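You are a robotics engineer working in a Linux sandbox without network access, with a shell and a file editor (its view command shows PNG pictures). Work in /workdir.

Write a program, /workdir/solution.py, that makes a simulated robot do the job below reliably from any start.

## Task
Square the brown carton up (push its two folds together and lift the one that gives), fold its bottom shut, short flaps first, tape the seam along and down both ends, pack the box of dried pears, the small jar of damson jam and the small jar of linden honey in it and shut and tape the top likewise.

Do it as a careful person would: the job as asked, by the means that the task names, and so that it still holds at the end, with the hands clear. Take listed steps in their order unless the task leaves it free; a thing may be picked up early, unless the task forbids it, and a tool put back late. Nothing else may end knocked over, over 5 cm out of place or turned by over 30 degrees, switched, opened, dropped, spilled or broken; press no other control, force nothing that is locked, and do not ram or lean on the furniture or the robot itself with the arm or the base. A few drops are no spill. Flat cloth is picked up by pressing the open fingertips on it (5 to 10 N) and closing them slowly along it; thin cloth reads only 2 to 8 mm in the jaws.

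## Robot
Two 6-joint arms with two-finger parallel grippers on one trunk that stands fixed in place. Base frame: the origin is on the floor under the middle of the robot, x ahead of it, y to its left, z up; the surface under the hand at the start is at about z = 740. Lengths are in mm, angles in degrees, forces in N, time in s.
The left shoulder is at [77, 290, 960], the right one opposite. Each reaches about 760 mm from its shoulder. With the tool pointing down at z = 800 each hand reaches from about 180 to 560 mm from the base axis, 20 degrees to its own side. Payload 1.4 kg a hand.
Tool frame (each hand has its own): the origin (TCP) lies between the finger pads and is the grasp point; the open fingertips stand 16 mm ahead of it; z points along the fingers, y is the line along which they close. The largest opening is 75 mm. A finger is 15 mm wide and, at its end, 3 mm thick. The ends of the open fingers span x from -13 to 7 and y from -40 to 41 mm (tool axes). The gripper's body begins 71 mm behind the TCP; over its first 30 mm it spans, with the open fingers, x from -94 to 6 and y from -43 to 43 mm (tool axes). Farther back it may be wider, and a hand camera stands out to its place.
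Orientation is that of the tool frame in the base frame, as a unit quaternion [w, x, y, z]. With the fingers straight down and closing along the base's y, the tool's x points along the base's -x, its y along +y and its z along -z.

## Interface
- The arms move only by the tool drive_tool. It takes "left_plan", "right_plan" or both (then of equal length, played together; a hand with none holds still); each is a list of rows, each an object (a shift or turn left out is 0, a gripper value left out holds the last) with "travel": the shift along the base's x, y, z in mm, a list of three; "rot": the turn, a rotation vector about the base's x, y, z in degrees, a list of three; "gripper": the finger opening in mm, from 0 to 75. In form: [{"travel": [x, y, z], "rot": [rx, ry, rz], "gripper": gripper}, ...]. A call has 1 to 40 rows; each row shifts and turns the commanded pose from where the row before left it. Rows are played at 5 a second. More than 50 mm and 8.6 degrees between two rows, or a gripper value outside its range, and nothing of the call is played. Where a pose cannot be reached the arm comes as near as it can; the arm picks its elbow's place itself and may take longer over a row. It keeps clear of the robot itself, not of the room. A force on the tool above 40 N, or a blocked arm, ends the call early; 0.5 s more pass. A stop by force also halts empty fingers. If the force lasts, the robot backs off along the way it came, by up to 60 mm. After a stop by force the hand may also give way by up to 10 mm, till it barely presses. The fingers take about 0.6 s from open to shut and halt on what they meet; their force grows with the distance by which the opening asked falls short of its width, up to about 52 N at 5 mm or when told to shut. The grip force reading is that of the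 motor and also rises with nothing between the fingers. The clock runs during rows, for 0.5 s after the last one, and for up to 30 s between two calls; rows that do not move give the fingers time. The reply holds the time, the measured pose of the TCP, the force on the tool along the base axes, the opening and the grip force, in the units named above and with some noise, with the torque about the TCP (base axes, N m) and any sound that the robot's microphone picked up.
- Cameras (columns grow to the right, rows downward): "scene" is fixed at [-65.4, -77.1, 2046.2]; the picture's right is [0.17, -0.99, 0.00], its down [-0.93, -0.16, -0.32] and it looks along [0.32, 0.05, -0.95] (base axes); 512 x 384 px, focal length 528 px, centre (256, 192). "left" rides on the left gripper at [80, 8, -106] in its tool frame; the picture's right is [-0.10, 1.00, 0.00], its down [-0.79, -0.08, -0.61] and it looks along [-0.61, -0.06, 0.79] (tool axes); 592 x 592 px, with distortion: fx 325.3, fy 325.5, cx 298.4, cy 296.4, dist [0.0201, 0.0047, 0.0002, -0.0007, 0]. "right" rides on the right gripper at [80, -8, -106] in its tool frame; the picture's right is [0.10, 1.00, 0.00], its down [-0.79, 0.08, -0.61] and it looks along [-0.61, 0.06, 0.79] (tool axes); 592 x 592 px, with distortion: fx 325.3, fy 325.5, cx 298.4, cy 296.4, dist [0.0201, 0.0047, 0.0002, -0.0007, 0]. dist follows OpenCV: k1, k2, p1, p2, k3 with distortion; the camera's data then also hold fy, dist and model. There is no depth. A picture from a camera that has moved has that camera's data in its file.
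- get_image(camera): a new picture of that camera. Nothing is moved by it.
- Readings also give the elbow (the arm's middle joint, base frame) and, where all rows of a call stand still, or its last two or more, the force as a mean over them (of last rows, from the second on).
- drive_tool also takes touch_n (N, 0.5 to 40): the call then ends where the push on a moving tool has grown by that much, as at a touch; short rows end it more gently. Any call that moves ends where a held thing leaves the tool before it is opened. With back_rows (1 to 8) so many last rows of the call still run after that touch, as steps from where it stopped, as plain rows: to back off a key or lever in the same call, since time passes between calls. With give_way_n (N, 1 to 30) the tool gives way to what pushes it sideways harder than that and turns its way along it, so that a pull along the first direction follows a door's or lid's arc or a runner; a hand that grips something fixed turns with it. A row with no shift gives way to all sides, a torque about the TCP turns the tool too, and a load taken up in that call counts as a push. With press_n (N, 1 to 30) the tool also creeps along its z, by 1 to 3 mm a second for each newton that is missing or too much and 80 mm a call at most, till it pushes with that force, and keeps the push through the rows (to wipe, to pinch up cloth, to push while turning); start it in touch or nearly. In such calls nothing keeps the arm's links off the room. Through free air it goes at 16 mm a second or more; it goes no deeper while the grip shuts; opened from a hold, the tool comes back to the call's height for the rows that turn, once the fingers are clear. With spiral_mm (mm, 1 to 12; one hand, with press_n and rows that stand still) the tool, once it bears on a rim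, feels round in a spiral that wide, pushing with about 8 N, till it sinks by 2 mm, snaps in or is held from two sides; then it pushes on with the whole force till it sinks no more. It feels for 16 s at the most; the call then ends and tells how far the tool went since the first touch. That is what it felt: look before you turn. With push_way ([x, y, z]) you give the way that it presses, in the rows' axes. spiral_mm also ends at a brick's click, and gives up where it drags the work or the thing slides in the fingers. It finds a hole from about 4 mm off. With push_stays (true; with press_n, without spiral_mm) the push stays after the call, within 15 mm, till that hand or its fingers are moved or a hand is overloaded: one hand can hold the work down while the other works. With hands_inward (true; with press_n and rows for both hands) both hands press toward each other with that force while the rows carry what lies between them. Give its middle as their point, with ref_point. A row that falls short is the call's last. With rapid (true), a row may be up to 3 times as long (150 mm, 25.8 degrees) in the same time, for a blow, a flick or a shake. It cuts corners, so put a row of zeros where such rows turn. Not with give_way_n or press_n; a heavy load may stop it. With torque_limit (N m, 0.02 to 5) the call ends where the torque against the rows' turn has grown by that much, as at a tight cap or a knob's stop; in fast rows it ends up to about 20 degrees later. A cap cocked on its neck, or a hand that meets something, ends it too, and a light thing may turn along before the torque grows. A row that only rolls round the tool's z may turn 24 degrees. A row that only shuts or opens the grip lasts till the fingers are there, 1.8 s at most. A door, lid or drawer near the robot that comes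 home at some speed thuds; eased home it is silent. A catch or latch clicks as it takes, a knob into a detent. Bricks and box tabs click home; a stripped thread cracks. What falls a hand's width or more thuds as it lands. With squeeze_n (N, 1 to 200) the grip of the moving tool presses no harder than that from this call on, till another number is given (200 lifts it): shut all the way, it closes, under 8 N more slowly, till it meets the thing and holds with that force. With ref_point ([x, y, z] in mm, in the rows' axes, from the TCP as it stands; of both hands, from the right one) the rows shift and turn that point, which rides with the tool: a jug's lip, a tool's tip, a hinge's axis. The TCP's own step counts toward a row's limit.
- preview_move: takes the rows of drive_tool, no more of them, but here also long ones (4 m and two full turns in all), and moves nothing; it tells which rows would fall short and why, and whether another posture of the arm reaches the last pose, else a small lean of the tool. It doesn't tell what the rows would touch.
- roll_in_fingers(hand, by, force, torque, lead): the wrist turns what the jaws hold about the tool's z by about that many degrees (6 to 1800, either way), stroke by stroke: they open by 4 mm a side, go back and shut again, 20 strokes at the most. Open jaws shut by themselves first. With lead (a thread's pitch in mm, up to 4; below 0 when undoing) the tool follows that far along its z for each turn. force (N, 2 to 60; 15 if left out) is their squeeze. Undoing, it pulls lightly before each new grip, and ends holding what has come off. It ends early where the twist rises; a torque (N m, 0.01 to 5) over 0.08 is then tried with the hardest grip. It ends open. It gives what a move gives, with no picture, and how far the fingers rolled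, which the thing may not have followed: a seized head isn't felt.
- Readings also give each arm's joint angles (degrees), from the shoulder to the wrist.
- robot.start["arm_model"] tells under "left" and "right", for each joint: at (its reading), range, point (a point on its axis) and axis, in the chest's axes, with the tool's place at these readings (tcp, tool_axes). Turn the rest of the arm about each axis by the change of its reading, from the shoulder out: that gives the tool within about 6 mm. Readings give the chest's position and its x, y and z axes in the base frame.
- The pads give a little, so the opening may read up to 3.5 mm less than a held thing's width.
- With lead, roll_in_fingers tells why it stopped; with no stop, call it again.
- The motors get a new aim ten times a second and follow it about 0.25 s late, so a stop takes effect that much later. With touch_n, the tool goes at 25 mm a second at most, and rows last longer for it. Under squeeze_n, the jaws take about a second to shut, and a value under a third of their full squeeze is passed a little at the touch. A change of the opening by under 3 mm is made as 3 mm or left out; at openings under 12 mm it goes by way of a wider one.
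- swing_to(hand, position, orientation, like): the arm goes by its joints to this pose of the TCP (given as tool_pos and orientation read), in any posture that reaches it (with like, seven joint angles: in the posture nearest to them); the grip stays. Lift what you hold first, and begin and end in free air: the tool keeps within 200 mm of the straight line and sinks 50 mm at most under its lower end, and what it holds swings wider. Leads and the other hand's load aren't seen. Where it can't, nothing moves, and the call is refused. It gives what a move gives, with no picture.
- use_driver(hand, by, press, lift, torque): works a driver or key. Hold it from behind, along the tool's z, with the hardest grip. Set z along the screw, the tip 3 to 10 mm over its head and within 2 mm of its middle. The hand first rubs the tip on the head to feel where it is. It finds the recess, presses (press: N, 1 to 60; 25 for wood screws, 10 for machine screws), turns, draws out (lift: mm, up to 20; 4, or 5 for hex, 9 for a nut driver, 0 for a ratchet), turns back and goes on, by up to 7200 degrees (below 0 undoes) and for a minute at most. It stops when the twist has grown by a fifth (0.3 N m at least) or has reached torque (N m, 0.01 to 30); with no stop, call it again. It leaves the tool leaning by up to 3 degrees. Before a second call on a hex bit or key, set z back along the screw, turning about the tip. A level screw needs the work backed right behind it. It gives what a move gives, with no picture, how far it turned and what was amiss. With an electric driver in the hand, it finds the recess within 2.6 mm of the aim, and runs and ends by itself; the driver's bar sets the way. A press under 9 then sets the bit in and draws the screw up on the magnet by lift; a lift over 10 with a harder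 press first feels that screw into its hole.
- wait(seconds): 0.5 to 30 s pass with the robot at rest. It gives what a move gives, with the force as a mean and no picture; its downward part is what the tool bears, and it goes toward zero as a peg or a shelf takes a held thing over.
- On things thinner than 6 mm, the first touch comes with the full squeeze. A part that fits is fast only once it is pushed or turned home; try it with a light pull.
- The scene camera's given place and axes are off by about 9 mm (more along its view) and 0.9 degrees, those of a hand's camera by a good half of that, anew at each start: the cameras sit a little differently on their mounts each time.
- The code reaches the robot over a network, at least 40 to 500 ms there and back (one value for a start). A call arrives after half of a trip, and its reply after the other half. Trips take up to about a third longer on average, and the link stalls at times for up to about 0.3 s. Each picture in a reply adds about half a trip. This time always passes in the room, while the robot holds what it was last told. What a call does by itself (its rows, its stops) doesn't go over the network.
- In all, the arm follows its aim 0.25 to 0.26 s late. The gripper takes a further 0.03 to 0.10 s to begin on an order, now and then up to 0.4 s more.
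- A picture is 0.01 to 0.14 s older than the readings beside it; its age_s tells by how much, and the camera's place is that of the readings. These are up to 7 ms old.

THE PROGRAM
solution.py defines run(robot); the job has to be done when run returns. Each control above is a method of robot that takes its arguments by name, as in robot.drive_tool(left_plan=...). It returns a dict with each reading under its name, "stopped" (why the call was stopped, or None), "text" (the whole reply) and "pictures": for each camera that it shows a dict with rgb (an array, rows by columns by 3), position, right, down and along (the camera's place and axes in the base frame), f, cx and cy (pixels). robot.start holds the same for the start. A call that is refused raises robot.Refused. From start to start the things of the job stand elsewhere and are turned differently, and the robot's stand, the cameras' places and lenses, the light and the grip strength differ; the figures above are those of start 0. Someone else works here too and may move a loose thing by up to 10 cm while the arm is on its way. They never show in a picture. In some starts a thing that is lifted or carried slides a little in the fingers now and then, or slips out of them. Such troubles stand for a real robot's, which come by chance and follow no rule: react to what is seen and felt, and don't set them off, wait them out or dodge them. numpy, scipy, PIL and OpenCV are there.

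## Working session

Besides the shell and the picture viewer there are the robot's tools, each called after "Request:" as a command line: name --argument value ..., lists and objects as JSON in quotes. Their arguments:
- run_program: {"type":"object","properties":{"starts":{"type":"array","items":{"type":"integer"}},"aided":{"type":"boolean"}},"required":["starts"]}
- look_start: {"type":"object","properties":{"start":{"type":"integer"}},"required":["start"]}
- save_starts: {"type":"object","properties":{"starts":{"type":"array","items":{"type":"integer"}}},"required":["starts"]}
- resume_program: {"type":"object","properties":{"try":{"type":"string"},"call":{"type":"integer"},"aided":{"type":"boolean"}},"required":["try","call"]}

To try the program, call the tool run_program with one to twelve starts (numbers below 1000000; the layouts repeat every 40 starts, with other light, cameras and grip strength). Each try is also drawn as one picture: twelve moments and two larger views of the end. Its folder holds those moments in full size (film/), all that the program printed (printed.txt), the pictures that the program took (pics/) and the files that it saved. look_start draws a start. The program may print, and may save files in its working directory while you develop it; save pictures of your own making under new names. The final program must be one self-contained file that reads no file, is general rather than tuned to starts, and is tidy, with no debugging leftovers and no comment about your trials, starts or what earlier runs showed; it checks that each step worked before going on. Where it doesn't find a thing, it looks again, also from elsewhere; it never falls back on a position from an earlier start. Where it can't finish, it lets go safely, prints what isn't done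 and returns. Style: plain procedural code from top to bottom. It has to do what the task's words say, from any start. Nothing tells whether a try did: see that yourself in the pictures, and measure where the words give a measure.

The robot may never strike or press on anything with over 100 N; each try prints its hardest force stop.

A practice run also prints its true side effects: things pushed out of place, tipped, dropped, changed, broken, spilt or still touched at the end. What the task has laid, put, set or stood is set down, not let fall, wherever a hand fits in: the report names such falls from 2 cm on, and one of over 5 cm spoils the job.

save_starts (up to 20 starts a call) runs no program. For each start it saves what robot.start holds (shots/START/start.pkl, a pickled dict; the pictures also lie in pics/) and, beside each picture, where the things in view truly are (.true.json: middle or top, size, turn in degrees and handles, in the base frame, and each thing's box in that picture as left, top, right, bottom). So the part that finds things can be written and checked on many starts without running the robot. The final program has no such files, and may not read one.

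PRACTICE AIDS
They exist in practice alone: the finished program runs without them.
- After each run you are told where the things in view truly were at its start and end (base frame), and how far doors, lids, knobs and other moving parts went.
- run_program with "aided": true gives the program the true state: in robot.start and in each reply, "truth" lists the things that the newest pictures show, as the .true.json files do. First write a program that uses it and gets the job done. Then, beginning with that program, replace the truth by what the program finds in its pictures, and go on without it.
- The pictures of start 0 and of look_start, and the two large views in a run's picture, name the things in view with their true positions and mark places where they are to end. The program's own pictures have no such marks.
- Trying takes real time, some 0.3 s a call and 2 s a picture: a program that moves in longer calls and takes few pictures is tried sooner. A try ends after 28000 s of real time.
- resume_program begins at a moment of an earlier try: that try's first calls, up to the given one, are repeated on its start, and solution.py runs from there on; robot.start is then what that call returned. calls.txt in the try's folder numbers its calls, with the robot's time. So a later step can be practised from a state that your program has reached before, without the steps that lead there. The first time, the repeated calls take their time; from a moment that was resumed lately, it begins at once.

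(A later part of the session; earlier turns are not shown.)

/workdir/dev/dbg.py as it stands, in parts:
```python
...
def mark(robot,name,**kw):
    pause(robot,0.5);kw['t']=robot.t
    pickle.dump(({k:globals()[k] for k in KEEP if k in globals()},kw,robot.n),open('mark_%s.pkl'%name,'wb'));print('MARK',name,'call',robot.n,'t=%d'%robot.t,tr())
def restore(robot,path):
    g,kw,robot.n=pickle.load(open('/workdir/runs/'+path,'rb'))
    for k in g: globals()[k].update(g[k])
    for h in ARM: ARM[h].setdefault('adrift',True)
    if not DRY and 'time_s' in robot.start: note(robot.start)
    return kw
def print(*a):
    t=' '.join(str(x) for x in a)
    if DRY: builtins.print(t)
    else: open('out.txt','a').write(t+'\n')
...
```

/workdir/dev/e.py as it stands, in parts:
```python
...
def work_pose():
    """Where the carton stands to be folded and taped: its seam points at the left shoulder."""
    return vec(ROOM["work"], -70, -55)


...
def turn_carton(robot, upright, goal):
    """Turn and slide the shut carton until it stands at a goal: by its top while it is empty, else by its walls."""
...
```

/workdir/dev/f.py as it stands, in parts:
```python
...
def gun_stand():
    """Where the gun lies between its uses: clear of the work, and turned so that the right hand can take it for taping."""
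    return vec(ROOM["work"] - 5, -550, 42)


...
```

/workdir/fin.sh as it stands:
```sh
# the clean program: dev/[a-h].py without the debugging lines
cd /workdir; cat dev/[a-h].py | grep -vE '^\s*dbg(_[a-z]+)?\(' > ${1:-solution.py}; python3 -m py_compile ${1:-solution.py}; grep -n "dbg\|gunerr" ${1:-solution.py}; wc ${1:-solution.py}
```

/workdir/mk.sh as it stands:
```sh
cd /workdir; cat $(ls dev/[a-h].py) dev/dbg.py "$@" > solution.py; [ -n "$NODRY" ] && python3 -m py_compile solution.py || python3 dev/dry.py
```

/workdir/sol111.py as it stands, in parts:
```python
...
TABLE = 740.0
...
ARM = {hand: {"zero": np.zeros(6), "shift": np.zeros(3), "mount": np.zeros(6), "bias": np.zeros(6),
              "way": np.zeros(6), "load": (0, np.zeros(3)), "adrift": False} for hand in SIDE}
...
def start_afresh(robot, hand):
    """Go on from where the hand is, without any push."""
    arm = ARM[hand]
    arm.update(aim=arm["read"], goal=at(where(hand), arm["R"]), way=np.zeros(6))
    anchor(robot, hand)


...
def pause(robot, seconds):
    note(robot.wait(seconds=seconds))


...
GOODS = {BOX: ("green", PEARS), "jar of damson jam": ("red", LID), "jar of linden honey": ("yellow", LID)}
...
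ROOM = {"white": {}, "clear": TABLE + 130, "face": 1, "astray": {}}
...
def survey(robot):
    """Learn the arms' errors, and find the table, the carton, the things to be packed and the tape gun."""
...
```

```bash
cd /workdir; cat dev/h.py; grep -n -B12 -A12 "turn_carton" dev/f.py; cat runs/112_start259/out.txt | cut -c1-900
```

```text
# ---------------------------------------------------------------- the job

def free_hands(robot):
    """Let go of the carton, put back what a hand carries, and draw both hands back."""
    for k, hand in enumerate(sorted(ARM, key=lambda hand: ARM[hand]["load"][0]) * 2):
        arm, aside = ARM[hand], 30 * (k > 1) * SIDE[hand] * Y
        if k > 1 and length(where(hand, 0 * UP) - resting(hand)["p"]) < 30:
            continue
        try:
            pause(robot, 0.5)
            start_afresh(robot, hand)
            if arm["load"][0] and arm["gap"] > 12:
                go(robot, **{hand: first_fit(hand, ([moved(backed(arm["goal"], far), 15 * UP)] for far in (130, 80, 30, 0)))}, speed=60)
                travel(robot, TABLE + (250 if hand == "left" else 150), False, **{hand: raised(hand, moved(arm["taken"], 110 * UP), 0)})
                go(robot, **{hand: moved(arm["taken"])}, speed=28)
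                let_go(robot, hand, 60)
            elif not arm["load"][0] and where(hand)[2] < TABLE + 260:
                grip(robot, hand, min(arm["gap"] + 20, 75))
                ways = [[moved(backed(arm["goal"], far), aside)] for far in (95, 70, 45, 25, 0)]
                go(robot, **{hand: first_fit(hand, [way for way in ways[:2] if hand_room(hand, way[0]) > 10] + ways[2:], 2)}, speed=60)
            arm["load"] = (0, TIP)
            travel(robot, TABLE + 270, False, **{hand: resting(hand)})
        except (Trouble, robot.Refused) as trouble:
            print("The %s hand could not be drawn back: %s." % (hand, trouble))


def tidy_up(robot):
    move_gun(robot, ROOM["home"])
    rest(robot, *ARM)


STEPS = [("finding the things", survey),
         ("making room", make_room),
         ("squaring the carton up", stand_up),
         ("folding the bottom", fold, False),
         ("taping one half of the bottom", tape, False, False),
         ("taping the other half of the bottom", tape, False, True),
         ("turning the carton over", turn_over),
         *[("packing the " + name, pack, name, end) for name, end in zip(GOODS, (0, -1, 1))],
         ("folding the top", fold, True),
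         ("taping one half of the top", tape, True, False),
         ("taping the other half of the top", tape, True, True),
         ("putting the tape gun back", tidy_up)]


def carry_out(robot, title, step, *details):
    """Do a step, and begin it anew after a mishap; gives whether it worked."""
    for _ in range(4):
        try:
            step(robot, *details)
            return True
        except (Trouble, robot.Refused) as trouble:
            print("Trouble in %s: %s." % (title, trouble))
            dbg_trouble()
            free_hands(robot)
            if any(arm["load"][0] for arm in ARM.values()):
                break
    return False


def run(robot):
    note(robot.start)
    for hand in ARM:
        start_afresh(robot, hand)
    for done, step in enumerate(STEPS):
        if not carry_out(robot, *step):
            print("Not done: %s." % ", ".join(title for title, *_ in STEPS[done:]))
            return
    print("The carton is packed, shut and taped.")
232-    dbg('gun',seen[0]+seen[1]@ROLLER,gunerr())
233-
234-
235-def holding_gun(pose, lift):
236-    """The waypoint at which the held gun lies level above a pose."""
237-    return at(spot_of(pose, lift * UP), turn(UP, pose[2]) @ ROOM["held"][1].T, spot=ROOM["held"][0])
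238-
239-
240-def tape(robot, upright, second):
241-    """Tape one half of the seam that is on top and down its end; for the second half, turn the carton round first."""
242-    hinge, ROOM["clear"] = HINGE[upright], TABLE + HINGE[upright] + 70
243-    move_gun(robot, gun_stand())
244:    pose = turn_carton(robot, upright, work_pose()) if second else look_standing(robot, upright, FOLDED)
245-    raise_gun(robot, pose)
246-    ROOM["rips", upright, second] = ROOM.get(("rips", upright, second), 0) + tape_seam(robot, pose, hinge)
247-    lower_gun(robot)
248-    pose = look_standing(robot, upright, SHUT)
249-    top, wanted = (hinge + BOARD) * UP, np.arange(8) >= (0 if second else 4)
250-    seen = tape_seen(ROOM["views"], pose, top, Y)
251-    if not seen[wanted].all():
252-        seen |= tape_seen(look(robot, spot_of(pose, top), 400, 42, aside=15, height=TABLE + hinge + 60), pose, top, Y)
253-    dbg('taped',seen.astype(int))
254-    if not seen[wanted].all() or not ROOM["rips", upright, second]:
255-        raise Trouble("the tape did not stick all along")
256-    if not second:
MARK c0 call 45 t=82 
{'white': {'left': array([0. , 0.1, 5.2], dtype=float32), 'right': array([0.1, 0.1, 5.1], dtype=float32)}, 'clear': 870.0, 'face': 1, 'astray': {}, 'near': np.float64(140.0), 'left': np.float64(428.0), 'right': -800.0, 'back': np.float64(659.5350538407882), 'gun': array([ 408.9, -578.6,   13.2]), 'flat': array([ 398. , -295.6,  -98.3]), 'box of dried pears': array([534.7,  94.9,  74.8]), 'jar of damson jam': array([380.8, -41.7,   0. ]), 'jar of linden honey': array([263.2,  45.9,   0. ]), 'home': array([ 408.9, -578.6,   13.2]), 'work': 415}
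END call 45 t=82 cpu=18
```

```bash
cd /workdir; cat > dev/x4.py <<'E'
def main(robot):
    import glob
    if robot.start['time_s']==0: survey(robot);mark(robot,'c0');print(ROOM);return
    restore(robot,sorted(glob.glob('/workdir/runs/*start259/mark_c0.pkl'))[-1][14:])
    pause(robot,0.5)
    for h in ARM: start_afresh(robot,h)
    ROOM.update({n:None for n in GOODS});ROOM.update({'gun':gun_stand(),'carton':work_pose()+(0,0,159)})
    ROOM['clear']=TABLE+175
    print(turn_carton(robot,True,work_pose()))
E
NODRY=1 ./mk.sh dev/x.py dev/x4.py
```

```text
(no output)
```

Request:
resume_program --try "111_start259" --call 1077 --aided true

```text
start 259: the program ran to its end; ended at 2454 s after 30 calls; force stops 0; side effects: none; picture: runs/116_start259/film.png
truly, at the start (base frame, mm): box of dried pears middle [540.0, 95.0, 770.0], turned -105.0 degrees; brown carton inside top [368.0, -215.0, 813.0], turned -100.0 degrees; small jar of damson jam middle [383.0, -42.0, 776.0], turned 65.0 degrees; small jar of linden honey middle [267.0, 50.0, 776.0], turned 132.0 degrees; brown carton back bottom flap middle [303.0, -345.0, 751.0], turned to 0.0 degrees (shut 90.0, open 0.0); brown carton front bottom flap middle [327.0, -208.0, 742.0], turned to 0.0 degrees (shut 90.0, open 0.0); brown carton left bottom flap middle [336.0, -178.0, 748.0], turned to 0.0 degrees (shut 90.0, open 0.0); brown carton back wall middle [389.0, -360.0, 751.0], turned to 178.0 degrees (shut 90.0, open 0.0); brown carton left wall middle [417.0, -193.0, 748.0], turned to 2.0 degrees (shut 90.0, open 0.0); folded green t-shirt middle [377.0, 640.0, 771.0], turned -89.0 degrees; brown carton left top flap middle [499.0, -207.0, 748.0], turned to 0.0 degrees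 (shut 90.0, open 0.0); brown carton back top flap middle [474.0, -375.0, 751.0], turned to 0.0 degrees (shut 90.0, open 0.0); brown carton front top flap middle [497.0, -237.0, 742.0], turned to 0.0 degrees (shut 90.0, open 0.0); folded blue t-shirt middle [380.0, 644.0, 750.0], turned -91.0 degrees; red tape gun middle [409.0, -576.0, 769.0], turned 10.0 degrees
truly, at the end (base frame, mm): brown carton middle [482.0, -25.0, 792.0], turned -54.0 degrees; brown carton left top flap middle [387.0, -15.0, 839.0], turned to 90.0 degrees (shut 90.0, open 0.0); brown carton back top flap middle [397.0, -92.0, 843.0], turned to 90.3 degrees (shut 90.0, open 0.0); brown carton front top flap middle [453.0, -46.0, 843.0], turned to 90.3 degrees (shut 90.0, open 0.0); brown carton left wall middle [365.0, 14.0, 792.0], turned to 88.0 degrees (shut 90.0, open 0.0); brown carton right top flap middle [463.0, -123.0, 839.0], turned to 90.0 degrees (shut 90.0, open 0.0); brown carton back wall middle [368.0, -113.0, 792.0], turned to 92.0 degrees (shut 90.0, open 0.0); brown carton right wall middle [485.0, -151.0, 792.0], turned to 88.0 degrees (shut 90.0, open 0.0)
truly, parts that move: brown carton back bottom flap turns from 90 (shut) to 0 (open) degrees: 0 at the start, -6.3 to 90.3 on the way, 90 at the end; brown carton front bottom flap turns from 90 (shut) to 0 (open) degrees: 0 at the start, -2.1 to 90.4 on the way, 90 at the end; brown carton left bottom flap turns from 90 (shut) to 0 (open) degrees: 0 at the start, -0.8 to 117.7 on the way, 89.7 at the end; brown carton back wall turns from 90 (shut) to 0 (open) degrees: 178 at the start, 45 to 178 on the way, 92 at the end; brown carton left wall turns from 90 (shut) to 0 (open) degrees: 2 at the start, 2 to 135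 on the way, 88 at the end; brown carton left top flap turns from 90 (shut) to 0 (open) degrees: 0 at the start, -0.5 to 105 on the way, 90 at the end; brown carton back top flap turns from 90 (shut) to 0 (open) degrees: 0 at the start, -1.3 to 90.4 on the way, 90.3 at the end; brown carton front top flap turns from 90 (shut) to 0 (open) degrees: 0 at the start, -1.5 to 90.3 on the way, 90.3 at the end
```

```bash
cd /workdir; cat runs/116_start259/out.txt | cut -c1-200; ./fin.sh; cp solution.py sol117.py; rm -rf dev_bak117; cp -r dev dev_bak117; diff sol111.py solution.py
```

```text
52 standing [428 -79 104  90] 0.98 err [-0.7 -3.9  0.5] 
59 standing [421 -80  28  90] 0.97 err [-4.6 -3.4  1.2] 
68 standing [425 -73 -22  90] 0.97 err [-3.  -0.9  0.5] 
75 standing [424 -71 -54  90] 0.98 err [-1.5 -2.1  0.5] 
[423.5 -71.1 -53.5]
END call 75 t=2452 cpu=4
  2061  14462 104602 solution.py
1476c1476
<         for lean, aside in itertools.product(around(0, -16, 40), (40, 25, 10, 0)):
---
>         for lean, aside in itertools.product(around(0, -16, 40), (40, 25, 10, 0, -12)):
1710a1711,1713
>     # A steep finger takes the roll along by its rubber; a flat one reaches farther but has to hook over a rim.
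>     rims = [hub + 69 * ahead - 10 * UP, spot_of(pose, (-45, -18 * ROOM["face"], 30)) + 24 * behind][:1 + (behind @ ahead > 0.8)]
>     holds = [(dip, 0, hub + 25 * unit(pull)) for dip in (83, 76, 69, 62)] + list(itertools.product(range(52, 20, -6), (90, -90), rims))
1713,1715c1716,1718
<         for dip in range(83, 54, -7) if ROOM["face"] else ():
<             on, end = (at(hub + 25 * unit(pull) + share * pull, tool(bearing(ahead), dip), 0, -7 * UP) for share in (0, 0.85))
<             yield [moved(on, 30 * UP, 0), *dragging([on, end], 4), moved(end), moved(end, 50 * UP)]
---
>         for dip, roll, spot in holds if ROOM["face"] else ():
>             on, end = (at(spot + share * pull, tool(bearing(ahead), dip, roll), 0, -7 * UP) for share in (0, 0.5 if roll else 0.85))
>             yield [moved(on, 35 * UP, 0), *dragging([on, end], 4), moved(end), moved(end, 50 * UP)]
```

Request:
run_program --starts '[275,277,278,279,280,281,284,285,288,291,296,309]'

```text
start 275: the program ran to its end; ended at 1982 s after 812 calls; force stops 0; side effects: none; picture: runs/117_start275/film.png
truly, at the start (base frame, mm): brown carton middle [383.0, -76.0, 742.0], turned -105.0 degrees; box of dried pears middle [325.0, 226.0, 770.0], turned -23.0 degrees; brown carton inside top [340.0, -65.0, 813.0], turned -105.0 degrees; small jar of damson jam middle [409.0, 133.0, 776.0], turned -141.0 degrees; small jar of linden honey middle [317.0, 139.0, 776.0], turned -180.0 degrees; brown carton back bottom flap middle [264.0, -189.0, 751.0], turned to 0.0 degrees (shut 90.0, open 0.0); brown carton front bottom flap middle [300.0, -54.0, 742.0], turned to 0.0 degrees (shut 90.0, open 0.0); brown carton back wall middle [347.0, -211.0, 751.0], turned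 to 178.0 degrees (shut 90.0, open 0.0); brown carton left bottom flap middle [311.0, -26.0, 748.0], turned to 0.0 degrees (shut 90.0, open 0.0); brown carton left wall middle [391.0, -47.0, 748.0], turned to 2.0 degrees (shut 90.0, open 0.0); brown carton back top flap middle [431.0, -233.0, 751.0], turned to 0.0 degrees (shut 90.0, open 0.0); brown carton front top flap middle [467.0, -98.0, 742.0], turned to 0.0 degrees (shut 90.0, open 0.0); brown carton left top flap middle [471.0, -68.0, 748.0], turned to 0.0 degrees (shut 90.0, open 0.0); red tape gun middle [449.0, -401.0, 769.0], turned 11.0 degrees
truly, at the end (base frame, mm): brown carton middle [476.0, -24.0, 792.0], turned -55.0 degrees; red tape gun middle [436.0, -403.0, 769.0], turned 13.0 degrees; brown carton back top flap middle [391.0, -91.0, 843.0], turned to 90.0 degrees (shut 90.0, open 0.0); brown carton back wall middle [362.0, -112.0, 792.0], turned to 92.5 degrees (shut 90.0, open 0.0); brown carton right top flap middle [456.0, -123.0, 839.0], turned to 89.9 degrees (shut 90.0, open 0.0); brown carton right wall middle [478.0, -151.0, 792.0], turned to 87.5 degrees (shut 90.0, open 0.0); brown carton front top flap middle [447.0, -45.0, 843.0], turned to 90.2 degrees (shut 90.0, open 0.0); brown carton back bottom flap middle [391.0, -91.0, 742.0], turned to 90.0 degrees (shut 90.0, open 0.0); brown carton left top flap middle [382.0, -13.0, 839.0], turned to 89.9 degrees (shut 90.0, open 0.0); brown carton left wall middle [360.0, 15.0, 792.0], turned to 87.5 degrees (shut 90.0, open 0.0)
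truly, parts that move: brown carton back bottom flap turns from 90 (shut) to 0 (open) degrees: 0 at the start, -8 to 90.3 on the way, 90 at the end; brown carton front bottom flap turns from 90 (shut) to 0 (open) degrees: 0 at the start, -2 to 90.4 on the way, 90 at the end; brown carton back wall turns from 90 (shut) to 0 (open) degrees: 178 at the start, 45 to 178 on the way, 92.5 at the end; brown carton left bottom flap turns from 90 (shut) to 0 (open) degrees: 0 at the start, -1.7 to 111 on the way, 89.7 at the end; brown carton left wall turns from 90 (shut) to 0 (open) degrees: 2 at the start, 2 to 135 on the way, 87.5 at the end; brown carton back top flap turns from 90 (shut) to 0 (open) degrees: 0 at the start, -0.3 to 90.4 on the way, 90 at the end; brown carton front top flap turns from 90 (shut) to 0 (open) degrees: 0 at the start, -1.7 to 90.3 on the way, 90.2 at the end; brown carton left top flap turns from 90 (shut) to 0 (open) degrees: 0 at the start, 0 to 107 on the way, 89.9 at the end
The carton is packed, shut and taped.

start 277: the program ran to its end; ended at 1720 s after 814 calls; force stops 0; side effects: none; picture: runs/117_start277/film.png
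truly, at the start (base frame, mm): brown carton middle [354.0, -113.0, 742.0], turned -74.0 degrees; box of dried pears middle [532.0, 25.0, 770.0], turned -125.0 degrees; brown carton inside top [311.0, -125.0, 813.0], turned -74.0 degrees; small jar of damson jam middle [304.0, 56.0, 776.0], turned 2.0 degrees; small jar of linden honey middle [327.0, 181.0, 776.0], turned -93.0 degrees; brown carton back wall middle [393.0, -247.0, 751.0], turned to 178.0 degrees (shut 90.0, open 0.0); brown carton back bottom flap middle [310.0, -271.0, 751.0], turned to 0.0 degrees (shut 90.0, open 0.0); brown carton front bottom flap middle [271.0, -137.0, 742.0], turned to 0.0 degrees (shut 90.0, open 0.0); brown carton left wall middle [346.0, -84.0, 748.0], turned to 2.0 degrees (shut 90.0, open 0.0); brown carton left bottom flap middle [267.0, -106.0, 748.0], turned to 0.0 degrees (shut 90.0, open 0.0); brown carton back top flap middle [476.0, -224.0, 751.0], turned to 0.0 degrees (shut 90.0, open 0.0); brown carton front top flap middle [437.0, -89.0, 742.0], turned to 0.0 degrees (shut 90.0, open 0.0); brown carton left top flap middle [425.0, -61.0, 748.0], turned to 0.0 degrees (shut 90.0, open 0.0); red tape gun middle [429.0, -468.0, 769.0], turned 14.0 degrees; carton leaflet middle [745.0, -265.0, 873.0], turned -95.0 degrees
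truly, at the end (base frame, mm): brown carton middle [480.0, -26.0, 792.0], turned -55.0 degrees; red tape gun middle [429.0, -469.0, 769.0], turned 14.0 degrees; brown carton back top flap middle [395.0, -93.0, 843.0], turned to 90.1 degrees (shut 90.0, open 0.0); brown carton back wall middle [366.0, -113.0, 792.0], turned to 92.5 degrees (shut 90.0, open 0.0); brown carton right top flap middle [460.0, -125.0, 839.0], turned to 89.9 degrees (shut 90.0, open 0.0); brown carton right wall middle [481.0, -153.0, 792.0], turned to 87.5 degrees (shut 90.0, open 0.0); brown carton front top flap middle [451.0, -47.0, 843.0], turned to 90.2 degrees (shut 90.0, open 0.0); brown carton back bottom flap middle [395.0, -93.0, 742.0], turned to 90.0 degrees (shut 90.0, open 0.0); brown carton left top flap middle [386.0, -15.0, 839.0], turned to 89.9 degrees (shut 90.0, open 0.0); brown carton left wall middle [364.0, 13.0, 792.0], turned to 87.5 degrees (shut 90.0, open 0.0); folded green t-shirt middle [327.0, 690.0, 771.0], turned -89.0 degrees; folded blue t-shirt middle [330.0, 694.0, 750.0], turned -91.0 degrees
truly, parts that move: brown carton back wall turns from 90 (shut) to 0 (open) degrees: 178 at the start, 45 to 178 on the way, 92.5 at the end; brown carton back bottom flap turns from 90 (shut) to 0 (open) degrees: 0 at the start, -6.4 to 90.3 on the way, 90 at the end; brown carton front bottom flap turns from 90 (shut) to 0 (open) degrees: 0 at the start, -1.5 to 90.4 on the way, 90 at the end; brown carton left wall turns from 90 (shut) to 0 (open) degrees: 2 at the start, 2 to 135 on the way, 87.5 at the end; brown carton left bottom flap turns from 90 (shut) to 0 (open) degrees: 0 at the start, -0.9 to 115.3 on the way, 89.7 at the end; brown carton back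 top flap turns from 90 (shut) to 0 (open) degrees: 0 at the start, -0.3 to 90.4 on the way, 90.1 at the end; brown carton front top flap turns from 90 (shut) to 0 (open) degrees: 0 at the start, -1.6 to 90.3 on the way, 90.2 at the end; brown carton left top flap turns from 90 (shut) to 0 (open) degrees: 0 at the start, 0 to 106.7 on the way, 89.9 at the end
The carton is packed, shut and taped.

start 278: the program ran to its end; ended at 1975 s after 781 calls; force stops 0; side effects: none; picture: runs/117_start278/film.png
truly, at the start (base frame, mm): box of dried pears middle [549.0, 71.0, 770.0], turned -4.0 degrees; brown carton inside top [325.0, -147.0, 813.0], turned -103.0 degrees; small jar of damson jam middle [372.0, 49.0, 776.0], turned 29.0 degrees; small jar of linden honey middle [446.0, 162.0, 776.0], turned -2.0 degrees; brown carton front bottom flap middle [284.0, -137.0, 742.0], turned to 0.0 degrees (shut 90.0, open 0.0); brown carton left bottom flap middle [295.0, -109.0, 748.0], turned to 0.0 degrees (shut 90.0, open 0.0); brown carton back bottom flap middle [252.0, -273.0, 751.0], turned to 0.0 degrees (shut 90.0, open 0.0); brown carton left wall middle [375.0, -127.0, 748.0], turned to 2.0 degrees (shut 90.0, open 0.0); brown carton back wall middle [336.0, -293.0, 751.0], turned to 178.0 degrees (shut 90.0, open 0.0); brown carton left top flap middle [455.0, -146.0, 748.0], turned to 0.0 degrees (shut 90.0, open 0.0); brown carton front top flap middle [452.0, -176.0, 742.0], turned to 0.0 degrees (shut 90.0, open 0.0); brown carton back top flap middle [420.0, -313.0, 751.0], turned to 0.0 degrees (shut 90.0, open 0.0); folded green t-shirt middle [377.0, 690.0, 771.0], turned -89.0 degrees; folded blue t-shirt middle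 [380.0, 694.0, 750.0], turned -91.0 degrees
truly, at the end (base frame, mm): brown carton middle [475.0, -27.0, 792.0], turned -54.0 degrees; brown carton back top flap middle [392.0, -95.0, 843.0], turned to 89.4 degrees (shut 90.0, open 0.0); brown carton back wall middle [363.0, -116.0, 792.0], turned to 92.7 degrees (shut 90.0, open 0.0); brown carton right top flap middle [456.0, -126.0, 839.0], turned to 89.8 degrees (shut 90.0, open 0.0); brown carton right wall middle [479.0, -154.0, 792.0], turned to 87.3 degrees (shut 90.0, open 0.0); brown carton front top flap middle [446.0, -48.0, 843.0], turned to 90.2 degrees (shut 90.0, open 0.0); red tape gun middle [469.0, -548.0, 769.0], turned 9.0 degrees; brown carton back bottom flap middle [392.0, -95.0, 742.0], turned to 90.0 degrees (shut 90.0, open 0.0); brown carton left top flap middle [381.0, -17.0, 839.0], turned to 89.8 degrees (shut 90.0, open 0.0); brown carton left wall middle [359.0, 11.0, 792.0], turned to 87.3 degrees (shut 90.0, open 0.0); folded green t-shirt middle [377.0, 690.0, 771.0], turned -89.0 degrees; folded blue t-shirt middle [380.0, 694.0, 750.0], turned -91.0 degrees
truly, parts that move: brown carton front bottom flap turns from 90 (shut) to 0 (open) degrees: 0 at the start, -2.2 to 90.3 on the way, 90 at the end; brown carton left bottom flap turns from 90 (shut) to 0 (open) degrees: 0 at the start, -1 to 118.4 on the way, 89.7 at the end; brown carton back bottom flap turns from 90 (shut) to 0 (open) degrees: 0 at the start, -6.9 to 90.3 on the way, 90 at the end; brown carton left wall turns from 90 (shut) to 0 (open) degrees: 2 at the start, 2 to 135 on the way, 87.3 at the end; brown carton back wall turns from 90 (shut) to 0 (open) degrees: 178 at the start, 45 to 178 on the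 way, 92.7 at the end; brown carton left top flap turns from 90 (shut) to 0 (open) degrees: 0 at the start, -0.3 to 105.9 on the way, 89.8 at the end; brown carton front top flap turns from 90 (shut) to 0 (open) degrees: 0 at the start, -1.4 to 90.3 on the way, 90.2 at the end; brown carton back top flap turns from 90 (shut) to 0 (open) degrees: 0 at the start, -0.9 to 90.4 on the way, 89.4 at the end
The carton is packed, shut and taped.

start 279: the program ran to its end; ended at 1594 s after 801 calls; force stops 1, the hardest at 40 N; side effects: none; picture: runs/117_start279/film.png
truly, at the start (base frame, mm): box of dried pears middle [413.0, 247.0, 770.0], turned -4.0 degrees; brown carton inside top [393.0, -115.0, 813.0], turned -117.0 degrees; small jar of damson jam middle [302.0, 44.0, 776.0], turned 86.0 degrees; small jar of linden honey middle [471.0, 146.0, 776.0], turned 104.0 degrees; brown carton front bottom flap middle [356.0, -96.0, 742.0], turned to 0.0 degrees (shut 90.0, open 0.0); brown carton left bottom flap middle [373.0, -71.0, 748.0], turned to 0.0 degrees (shut 90.0, open 0.0); brown carton back bottom flap middle [292.0, -221.0, 751.0], turned to 0.0 degrees (shut 90.0, open 0.0); brown carton left wall middle [446.0, -108.0, 748.0], turned to 2.0 degrees (shut 90.0, open 0.0); brown carton right bottom flap middle [282.0, -249.0, 744.0], turned to -0.0 degrees (shut 90.0, open 0.0); brown carton back wall middle [369.0, -260.0, 751.0], turned to 178.0 degrees (shut 90.0, open 0.0); brown carton right wall middle [356.0, -287.0, 744.0], turned to 2.0 degrees (shut 90.0, open 0.0); folded green t-shirt middle [377.0, 690.0, 771.0], turned -89.0 degrees; brown carton left top flap middle [520.0, -145.0, 748.0], turned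 to 0.0 degrees (shut 90.0, open 0.0); brown carton front top flap middle [510.0, -174.0, 742.0], turned to 0.0 degrees (shut 90.0, open 0.0); brown carton back top flap middle [446.0, -299.0, 751.0], turned to 0.0 degrees (shut 90.0, open 0.0); folded blue t-shirt middle [380.0, 694.0, 750.0], turned -91.0 degrees
truly, at the end (base frame, mm): brown carton middle [474.0, -25.0, 792.0], turned -55.0 degrees; brown carton back top flap middle [389.0, -92.0, 843.0], turned to 90.2 degrees (shut 90.0, open 0.0); brown carton right top flap middle [454.0, -124.0, 839.0], turned to 89.9 degrees (shut 90.0, open 0.0); brown carton back wall middle [360.0, -112.0, 792.0], turned to 92.5 degrees (shut 90.0, open 0.0); brown carton right wall middle [475.0, -152.0, 792.0], turned to 87.5 degrees (shut 90.0, open 0.0); red tape gun middle [409.0, -557.0, 769.0], turned 32.0 degrees; brown carton front top flap middle [445.0, -46.0, 843.0], turned to 90.3 degrees (shut 90.0, open 0.0); brown carton back bottom flap middle [389.0, -92.0, 742.0], turned to 90.0 degrees (shut 90.0, open 0.0); brown carton left top flap middle [380.0, -14.0, 839.0], turned to 89.9 degrees (shut 90.0, open 0.0); brown carton left wall middle [359.0, 15.0, 792.0], turned to 87.5 degrees (shut 90.0, open 0.0); folded green t-shirt middle [377.0, 690.0, 771.0], turned -89.0 degrees; folded blue t-shirt middle [380.0, 694.0, 750.0], turned -91.0 degrees
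truly, parts that move: brown carton front bottom flap turns from 90 (shut) to 0 (open) degrees: 0 at the start, -3.5 to 90.4 on the way, 90 at the end; brown carton left bottom flap turns from 90 (shut) to 0 (open) degrees: 0 at the start, -0.8 to 116.2 on the way, 89.7 at the end; brown carton back bottom flap turns from 90 (shut) to 0 (open) degrees: 0 at the start, -6.4 to 90.3 on the way, 90 at the end; brown carton left wall turns from 90 (shut) to 0 (open) degrees: 2 at the start, 2 to 135 on the way, 87.5 at the end; brown carton right bottom flap turns from 90 (shut) to 0 (open) degrees: -0 at the start, -0 to 107.5 on the way, 89.7 at the end; brown carton back wall turns from 90 (shut) to 0 (open) degrees: 178 at the start, 45 to 178 on the way, 92.5 at the end; brown carton right wall turns from 90 (shut) to 0 (open) degrees: 2 at the start, 2 to 135 on the way, 87.5 at the end; brown carton left top flap turns from 90 (shut) to 0 (open) degrees: 0 at the start, -0.2 to 105.8 on the way, 89.9 at the end
Trouble in squaring the carton up: a move was stopped (stopped in row 19 (left hand): the force on the tool passed its limit at 40 N (the readings are from after the stop); the commanded pose is now the measured one).
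The carton is packed, shut and taped.

start 280: the program ran to its end; ended at 1734 s after 830 calls; force stops 0; side effects: none; picture: runs/117_start280/film.png
truly, at the start (base frame, mm): brown carton middle [322.0, -118.0, 742.0], turned -3.0 degrees; box of dried pears middle [477.0, 220.0, 770.0], turned 63.0 degrees; brown carton inside top [320.0, -163.0, 813.0], turned -3.0 degrees; small jar of damson jam middle [380.0, 163.0, 776.0], turned 171.0 degrees; small jar of linden honey middle [363.0, 263.0, 776.0], turned 80.0 degrees; brown carton left wall middle [292.0, -117.0, 748.0], turned to 2.0 degrees (shut 90.0, open 0.0); brown carton left bottom flap middle [288.0, -199.0, 748.0], turned to 0.0 degrees (shut 90.0, open 0.0); brown carton front bottom flap middle [318.0, -204.0, 742.0], turned to 0.0 degrees (shut 90.0, open 0.0); brown carton left top flap middle [296.0, -34.0, 748.0], turned to 0.0 degrees (shut 90.0, open 0.0); brown carton front top flap middle [326.0, -32.0, 742.0], turned to 0.0 degrees (shut 90.0, open 0.0); brown carton back wall middle [462.0, -125.0, 751.0], turned to 178.0 degrees (shut 90.0, open 0.0); brown carton back bottom flap middle [458.0, -211.0, 751.0], turned to 0.0 degrees (shut 90.0, open 0.0); brown carton back top flap middle [466.0, -38.0, 751.0], turned to 0.0 degrees (shut 90.0, open 0.0); red tape gun middle [451.0, -459.0, 769.0], turned 10.0 degrees; carton leaflet middle [696.0, -101.0, 873.0], turned -80.0 degrees
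truly, at the end (base frame, mm): brown carton middle [479.0, -26.0, 792.0], turned -55.0 degrees; brown carton back top flap middle [394.0, -92.0, 843.0], turned to 90.3 degrees (shut 90.0, open 0.0); red tape gun middle [447.0, -465.0, 769.0], turned 11.0 degrees; brown carton back wall middle [364.0, -113.0, 792.0], turned to 92.7 degrees (shut 90.0, open 0.0); brown carton right top flap middle [458.0, -124.0, 839.0], turned to 90.0 degrees (shut 90.0, open 0.0); brown carton right wall middle [480.0, -153.0, 792.0], turned to 87.3 degrees (shut 90.0, open 0.0); brown carton front top flap middle [449.0, -46.0, 843.0], turned to 90.3 degrees (shut 90.0, open 0.0); brown carton back bottom flap middle [394.0, -92.0, 742.0], turned to 90.0 degrees (shut 90.0, open 0.0); brown carton left top flap middle [385.0, -14.0, 839.0], turned to 90.0 degrees (shut 90.0, open 0.0); brown carton left wall middle [363.0, 14.0, 792.0], turned to 87.3 degrees (shut 90.0, open 0.0)
truly, parts that move: brown carton left wall turns from 90 (shut) to 0 (open) degrees: 2 at the start, 2 to 135 on the way, 87.3 at the end; brown carton left bottom flap turns from 90 (shut) to 0 (open) degrees: 0 at the start, -0.6 to 113.9 on the way, 89.7 at the end; brown carton front bottom flap turns from 90 (shut) to 0 (open) degrees: 0 at the start, -1.5 to 90.4 on the way, 90 at the end; brown carton left top flap turns from 90 (shut) to 0 (open) degrees: 0 at the start, -0.7 to 99.2 on the way, 90 at the end; brown carton front top flap turns from 90 (shut) to 0 (open) degrees: 0 at the start, -1.6 to 90.3 on the way, 90.3 at the end; brown carton back wall turns from 90 (shut) to 0 (open) degrees: 178 at the start, 45 to 178 on the way, 92.7 at the end; brown carton back bottom flap turns from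 90 (shut) to 0 (open) degrees: 0 at the start, -5.4 to 90.3 on the way, 90 at the end; brown carton back top flap turns from 90 (shut) to 0 (open) degrees: 0 at the start, -1.3 to 90.3 on the way, 90.3 at the end
The carton is packed, shut and taped.

start 281: the program ran to its end; ended at 2163 s after 921 calls; force stops 0; side effects: none; picture: runs/117_start281/film.png
truly, at the start (base frame, mm): brown carton middle [446.0, -31.0, 742.0], turned -75.0 degrees; box of dried pears middle [648.0, 197.0, 770.0], turned -98.0 degrees; brown carton inside top [403.0, -43.0, 813.0], turned -75.0 degrees; small jar of damson jam middle [620.0, 29.0, 776.0], turned 70.0 degrees; small jar of linden honey middle [533.0, 219.0, 776.0], turned -125.0 degrees; brown carton front bottom flap middle [363.0, -54.0, 742.0], turned to 0.0 degrees (shut 90.0, open 0.0); brown carton left bottom flap middle [359.0, -24.0, 748.0], turned to 0.0 degrees (shut 90.0, open 0.0); brown carton back bottom flap middle [399.0, -189.0, 751.0], turned to 0.0 degrees (shut 90.0, open 0.0); brown carton left wall middle [438.0, -2.0, 748.0], turned to 2.0 degrees (shut 90.0, open 0.0); brown carton back wall middle [482.0, -167.0, 751.0], turned to 178.0 degrees (shut 90.0, open 0.0); brown carton left top flap middle [518.0, 19.0, 748.0], turned to 0.0 degrees (shut 90.0, open 0.0); brown carton front top flap middle [529.0, -9.0, 742.0], turned to 0.0 degrees (shut 90.0, open 0.0); brown carton back top flap middle [566.0, -144.0, 751.0], turned to 0.0 degrees (shut 90.0, open 0.0)
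truly, at the end (base frame, mm): brown carton middle [479.0, -25.0, 792.0], turned -54.0 degrees; brown carton back top flap middle [394.0, -92.0, 843.0], turned to 89.6 degrees (shut 90.0, open 0.0); brown carton back wall middle [365.0, -113.0, 792.0], turned to 92.4 degrees (shut 90.0, open 0.0); brown carton right top flap middle [460.0, -124.0, 839.0], turned to 89.9 degrees (shut 90.0, open 0.0); brown carton right wall middle [481.0, -152.0, 792.0], turned to 87.6 degrees (shut 90.0, open 0.0); brown carton front top flap middle [450.0, -46.0, 843.0], turned to 90.2 degrees (shut 90.0, open 0.0); brown carton back bottom flap middle [394.0, -92.0, 742.0], turned to 90.0 degrees (shut 90.0, open 0.0); brown carton left top flap middle [385.0, -14.0, 839.0], turned to 89.9 degrees (shut 90.0, open 0.0); red tape gun middle [540.0, -524.0, 769.0], turned 32.0 degrees; brown carton left wall middle [363.0, 14.0, 792.0], turned to 87.6 degrees (shut 90.0, open 0.0)
truly, parts that move: brown carton front bottom flap turns from 90 (shut) to 0 (open) degrees: 0 at the start, -1.5 to 90.3 on the way, 90 at the end; brown carton left bottom flap turns from 90 (shut) to 0 (open) degrees: 0 at the start, -1.3 to 117.1 on the way, 89.7 at the end; brown carton back bottom flap turns from 90 (shut) to 0 (open) degrees: 0 at the start, -7 to 90.3 on the way, 90 at the end; brown carton left wall turns from 90 (shut) to 0 (open) degrees: 2 at the start, 2 to 135 on the way, 87.6 at the end; brown carton back wall turns from 90 (shut) to 0 (open) degrees: 178 at the start, 45 to 178 on the way, 92.4 at the end; brown carton left top flap turns from 90 (shut) to 0 (open) degrees: 0 at the start, 0 to 102.9 on the way, 89.9 at the end; brown carton front top flap turns from 90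 (shut) to 0 (open) degrees: 0 at the start, -2 to 90.3 on the way, 90.2 at the end; brown carton back top flap turns from 90 (shut) to 0 (open) degrees: 0 at the start, -0.8 to 90.4 on the way, 89.6 at the end
Trouble in making room: a move was stopped (stopped in row 24 (left hand): the held thing left the tool; the commanded pose is now the measured one).
Trouble in making room: a move was stopped (stopped in row 6 (left hand): the held thing left the tool; the commanded pose is now the measured one).
Trouble in taping one half of the top: a move was stopped (stopped in row 4 (right hand): the held thing left the tool; the commanded pose is now the measured one).
The carton is packed, shut and taped.

start 284: the program ran to its end; ended at 2241 s after 993 calls; force stops 0; side effects: none; picture: runs/117_start284/film.png
truly, at the start (base frame, mm): box of dried pears middle [673.0, 12.0, 770.0], turned -91.0 degrees; brown carton inside top [480.0, -132.0, 813.0], turned -105.0 degrees; small jar of damson jam middle [579.0, 44.0, 776.0], turned 55.0 degrees; small jar of linden honey middle [430.0, 24.0, 776.0], turned -134.0 degrees; brown carton back bottom flap middle [404.0, -256.0, 751.0], turned to 0.0 degrees (shut 90.0, open 0.0); brown carton front bottom flap middle [440.0, -121.0, 742.0], turned to 0.0 degrees (shut 90.0, open 0.0); brown carton left bottom flap middle [451.0, -93.0, 748.0], turned to 0.0 degrees (shut 90.0, open 0.0); brown carton back wall middle [487.0, -278.0, 751.0], turned to 178.0 degrees (shut 90.0, open 0.0); brown carton left wall middle [531.0, -114.0, 748.0], turned to 2.0 degrees (shut 90.0, open 0.0); brown carton left top flap middle [611.0, -135.0, 748.0], turned to 0.0 degrees (shut 90.0, open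 0.0); brown carton back top flap middle [571.0, -300.0, 751.0], turned to 0.0 degrees (shut 90.0, open 0.0); brown carton front top flap middle [607.0, -165.0, 742.0], turned to 0.0 degrees (shut 90.0, open 0.0)
truly, at the end (base frame, mm): brown carton middle [435.0, 18.0, 792.0], turned 159.0 degrees; box of dried pears middle [453.0, 74.0, 773.0], turned -115.0 degrees; small jar of linden honey middle [519.0, 64.0, 783.0], turned 59.0 degrees; brown carton right top flap middle [399.0, 109.0, 841.0], turned to 86.5 degrees (shut 90.0, open 0.0); brown carton right wall middle [366.0, 122.0, 792.0], turned to 90.3 degrees (shut 90.0, open 0.0); brown carton back top flap middle [477.0, 127.0, 866.0], turned to 50.4 degrees (shut 90.0, open 0.0); brown carton back wall middle [487.0, 152.0, 792.0], turned to 89.7 degrees (shut 90.0, open 0.0); red tape gun middle [439.0, -563.0, 769.0], turned 45.0 degrees; brown carton right bottom flap middle [399.0, 109.0, 745.0], turned to 89.7 degrees (shut 90.0, open 0.0); brown carton front top flap middle [436.0, 23.0, 878.0], turned to 7.9 degrees (shut 90.0, open 0.0); brown carton back bottom flap middle [474.0, 119.0, 742.0], turned to 90.0 degrees (shut 90.0, open 0.0); brown carton left top flap middle [523.0, 62.0, 841.0], turned to 87.0 degrees (shut 90.0, open 0.0); brown carton front bottom flap middle [447.0, 52.0, 742.0], turned to 90.0 degrees (shut 90.0, open 0.0); brown carton left bottom flap middle [522.0, 62.0, 745.0], turned to 89.7 degrees (shut 90.0, open 0.0); brown carton left wall middle [556.0, 49.0, 792.0], turned to 90.3 degrees (shut 90.0, open 0.0)
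truly, parts that move: brown carton back bottom flap turns from 90 (shut) to 0 (open) degrees: 0 at the start, -8.6 to 90.3 on the way, 90 at the end; brown carton front bottom flap turns from 90 (shut) to 0 (open) degrees: 0 at the start, -1.8 to 90.3 on the way, 90 at the end; brown carton left bottom flap turns from 90 (shut) to 0 (open) degrees: 0 at the start, -1.4 to 110.8 on the way, 89.7 at the end; brown carton back wall turns from 90 (shut) to 0 (open) degrees: 178 at the start, 45 to 178 on the way, 89.7 at the end; brown carton left wall turns from 90 (shut) to 0 (open) degrees: 2 at the start, 2 to 135 on the way, 90.3 at the end; brown carton left top flap turns from 90 (shut) to 0 (open) degrees: 0 at the start, 0 to 100.9 on the way, 87 at the end; brown carton back top flap turns from 90 (shut) to 0 (open) degrees: 0 at the start, -1 to 90.4 on the way, 50.4 at the end; brown carton front top flap turns from 90 (shut) to 0 (open) degrees: 0 at the start, -1.7 to 20.4 on the way, 7.9 at the end
Trouble in making room: a move was stopped (stopped in row 13 (left hand): the held thing left the tool; the commanded pose is now the measured one).
Trouble in making room: the jar of linden honey could not be taken hold of.
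Trouble in taping one half of the top: the tape did not stick all along.
Trouble in taping one half of the top: the tape did not stick all along.
Trouble in taping one half of the top: the tape did not stick all along.
Trouble in taping one half of the top: the right hand cannot reach [ 265. -117. 1099.].
Not done: taping one half of the top, taping the other half of the top, putting the tape gun back.

start 285: the program ran to its end; ended at 1749 s after 836 calls; force stops 0; side effects: none; picture: runs/117_start285/film.png
truly, at the start (base frame, mm): box of dried pears middle [614.0, 19.0, 770.0], turned 104.0 degrees; brown carton inside top [334.0, -224.0, 813.0], turned -99.0 degrees; small jar of damson jam middle [474.0, -70.0, 776.0], turned 139.0 degrees; small jar of linden honey middle [370.0, 62.0, 776.0], turned 175.0 degrees; brown carton left bottom flap middle [302.0, -188.0, 748.0], turned to 0.0 degrees (shut 90.0, open 0.0); brown carton front bottom flap middle [293.0, -217.0, 742.0], turned to 0.0 degrees (shut 90.0, open 0.0); brown carton left wall middle [383.0, -201.0, 748.0], turned to 2.0 degrees (shut 90.0, open 0.0); folded green t-shirt middle [427.0, 590.0, 771.0], turned -89.0 degrees; brown carton back bottom flap middle [270.0, -355.0, 751.0], turned to 0.0 degrees (shut 90.0, open 0.0); brown carton back wall middle [355.0, -369.0, 751.0], turned to 178.0 degrees (shut 90.0, open 0.0); folded blue t-shirt middle [430.0, 594.0, 750.0], turned -91.0 degrees; brown carton left top flap middle [464.0, -215.0, 748.0], turned to 0.0 degrees (shut 90.0, open 0.0); brown carton front top flap middle [463.0, -245.0, 742.0], turned to 0.0 degrees (shut 90.0, open 0.0); brown carton back top flap middle [440.0, -383.0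, 751.0], turned to 0.0 degrees (shut 90.0, open 0.0)
truly, at the end (base frame, mm): brown carton middle [479.0, -24.0, 792.0], turned -56.0 degrees; brown carton back top flap middle [394.0, -91.0, 843.0], turned to 89.7 degrees (shut 90.0, open 0.0); brown carton right top flap middle [458.0, -123.0, 839.0], turned to 89.9 degrees (shut 90.0, open 0.0); brown carton back wall middle [364.0, -111.0, 792.0], turned to 92.8 degrees (shut 90.0, open 0.0); brown carton right wall middle [479.0, -152.0, 792.0], turned to 87.2 degrees (shut 90.0, open 0.0); brown carton front top flap middle [449.0, -45.0, 843.0], turned to 90.3 degrees (shut 90.0, open 0.0); brown carton back bottom flap middle [394.0, -91.0, 742.0], turned to 90.0 degrees (shut 90.0, open 0.0); brown carton left top flap middle [385.0, -12.0, 839.0], turned to 89.9 degrees (shut 90.0, open 0.0); brown carton left wall middle [364.0, 16.0, 792.0], turned to 87.2 degrees (shut 90.0, open 0.0); red tape gun middle [467.0, -624.0, 769.0], turned 22.0 degrees
truly, parts that move: brown carton left bottom flap turns from 90 (shut) to 0 (open) degrees: 0 at the start, 0 to 117.9 on the way, 89.7 at the end; brown carton front bottom flap turns from 90 (shut) to 0 (open) degrees: 0 at the start, -7.5 to 90.3 on the way, 90 at the end; brown carton left wall turns from 90 (shut) to 0 (open) degrees: 2 at the start, 2 to 128.5 on the way, 87.2 at the end; brown carton back bottom flap turns from 90 (shut) to 0 (open) degrees: 0 at the start, -13.9 to 90.3 on the way, 90 at the end; brown carton back wall turns from 90 (shut) to 0 (open) degrees: 178 at the start, 51.5 to 178 on the way, 92.8 at the end; brown carton left top flap turns from 90 (shut) to 0 (open) degrees: 0 at the start, -0.8 to 105.9 on the way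, 89.9 at the end; brown carton front top flap turns from 90 (shut) to 0 (open) degrees: 0 at the start, -1.5 to 90.3 on the way, 90.3 at the end; brown carton back top flap turns from 90 (shut) to 0 (open) degrees: 0 at the start, -0.2 to 90.4 on the way, 89.7 at the end
The carton is packed, shut and taped.

start 288: the program ran to its end; ended at 1591 s after 774 calls; force stops 0; side effects: none; picture: runs/117_start288/film.png
truly, at the start (base frame, mm): brown carton middle [440.0, -29.0, 742.0], turned -86.0 degrees; box of dried pears middle [616.0, 216.0, 770.0], turned 36.0 degrees; brown carton inside top [396.0, -32.0, 813.0], turned -86.0 degrees; small jar of damson jam middle [384.0, 267.0, 776.0], turned -138.0 degrees; small jar of linden honey middle [500.0, 174.0, 776.0], turned -139.0 degrees; brown carton left bottom flap middle [356.0, -4.0, 748.0], turned to 0.0 degrees (shut 90.0, open 0.0); brown carton front bottom flap middle [354.0, -35.0, 742.0], turned to 0.0 degrees (shut 90.0, open 0.0); brown carton back bottom flap middle [363.0, -174.0, 751.0], turned to 0.0 degrees (shut 90.0, open 0.0); brown carton left wall middle [438.0, 1.0, 748.0], turned to 2.0 degrees (shut 90.0, open 0.0); brown carton back wall middle [449.0, -169.0, 751.0], turned to 178.0 degrees (shut 90.0, open 0.0); brown carton left top flap middle [521.0, 6.0, 748.0], turned to 0.0 degrees (shut 90.0, open 0.0); brown carton front top flap middle [526.0, -24.0, 742.0], turned to 0.0 degrees (shut 90.0, open 0.0); brown carton back top flap middle [535.0, -163.0, 751.0], turned to 0.0 degrees (shut 90.0, open 0.0); folded green t-shirt middle [477.0, 790.0, 771.0], turned -89.0 degrees
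truly, at the end (base frame, mm): brown carton middle [482.0, -31.0, 792.0], turned -56.0 degrees; brown carton back top flap middle [396.0, -96.0, 843.0], turned to 89.5 degrees (shut 90.0, open 0.0); brown carton right top flap middle [460.0, -129.0, 839.0], turned to 89.8 degrees (shut 90.0, open 0.0); brown carton back wall middle [366.0, -115.0, 792.0], turned to 92.4 degrees (shut 90.0, open 0.0); red tape gun middle [501.0, -391.0, 769.0], turned 32.0 degrees; brown carton right wall middle [480.0, -158.0, 792.0], turned to 87.6 degrees (shut 90.0, open 0.0); brown carton front top flap middle [453.0, -51.0, 843.0], turned to 90.2 degrees (shut 90.0, open 0.0); brown carton back bottom flap middle [396.0, -96.0, 742.0], turned to 90.0 degrees (shut 90.0, open 0.0); brown carton left top flap middle [389.0, -17.0, 839.0], turned to 89.8 degrees (shut 90.0, open 0.0); brown carton left wall middle [368.0, 12.0, 792.0], turned to 87.6 degrees (shut 90.0, open 0.0)
truly, parts that move: brown carton left bottom flap turns from 90 (shut) to 0 (open) degrees: 0 at the start, -0.6 to 116.8 on the way, 89.7 at the end; brown carton front bottom flap turns from 90 (shut) to 0 (open) degrees: 0 at the start, -1.5 to 90.4 on the way, 90 at the end; brown carton back bottom flap turns from 90 (shut) to 0 (open) degrees: 0 at the start, -9.5 to 90.3 on the way, 90 at the end; brown carton left wall turns from 90 (shut) to 0 (open) degrees: 2 at the start, 2 to 135 on the way, 87.6 at the end; brown carton back wall turns from 90 (shut) to 0 (open) degrees: 178 at the start, 45 to 178 on the way, 92.4 at the end; brown carton left top flap turns from 90 (shut) to 0 (open) degrees: 0 at the start, -0.2 to 99.1 on the way, 89.8 at the end; brown carton front top flap turns from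 90 (shut) to 0 (open) degrees: 0 at the start, -1.5 to 90.3 on the way, 90.2 at the end; brown carton back top flap turns from 90 (shut) to 0 (open) degrees: 0 at the start, -1.1 to 90.3 on the way, 89.5 at the end
The carton is packed, shut and taped.

start 291: the program ran to its end; ended at 1879 s after 951 calls; force stops 0; side effects: none; picture: runs/117_start291/film.png
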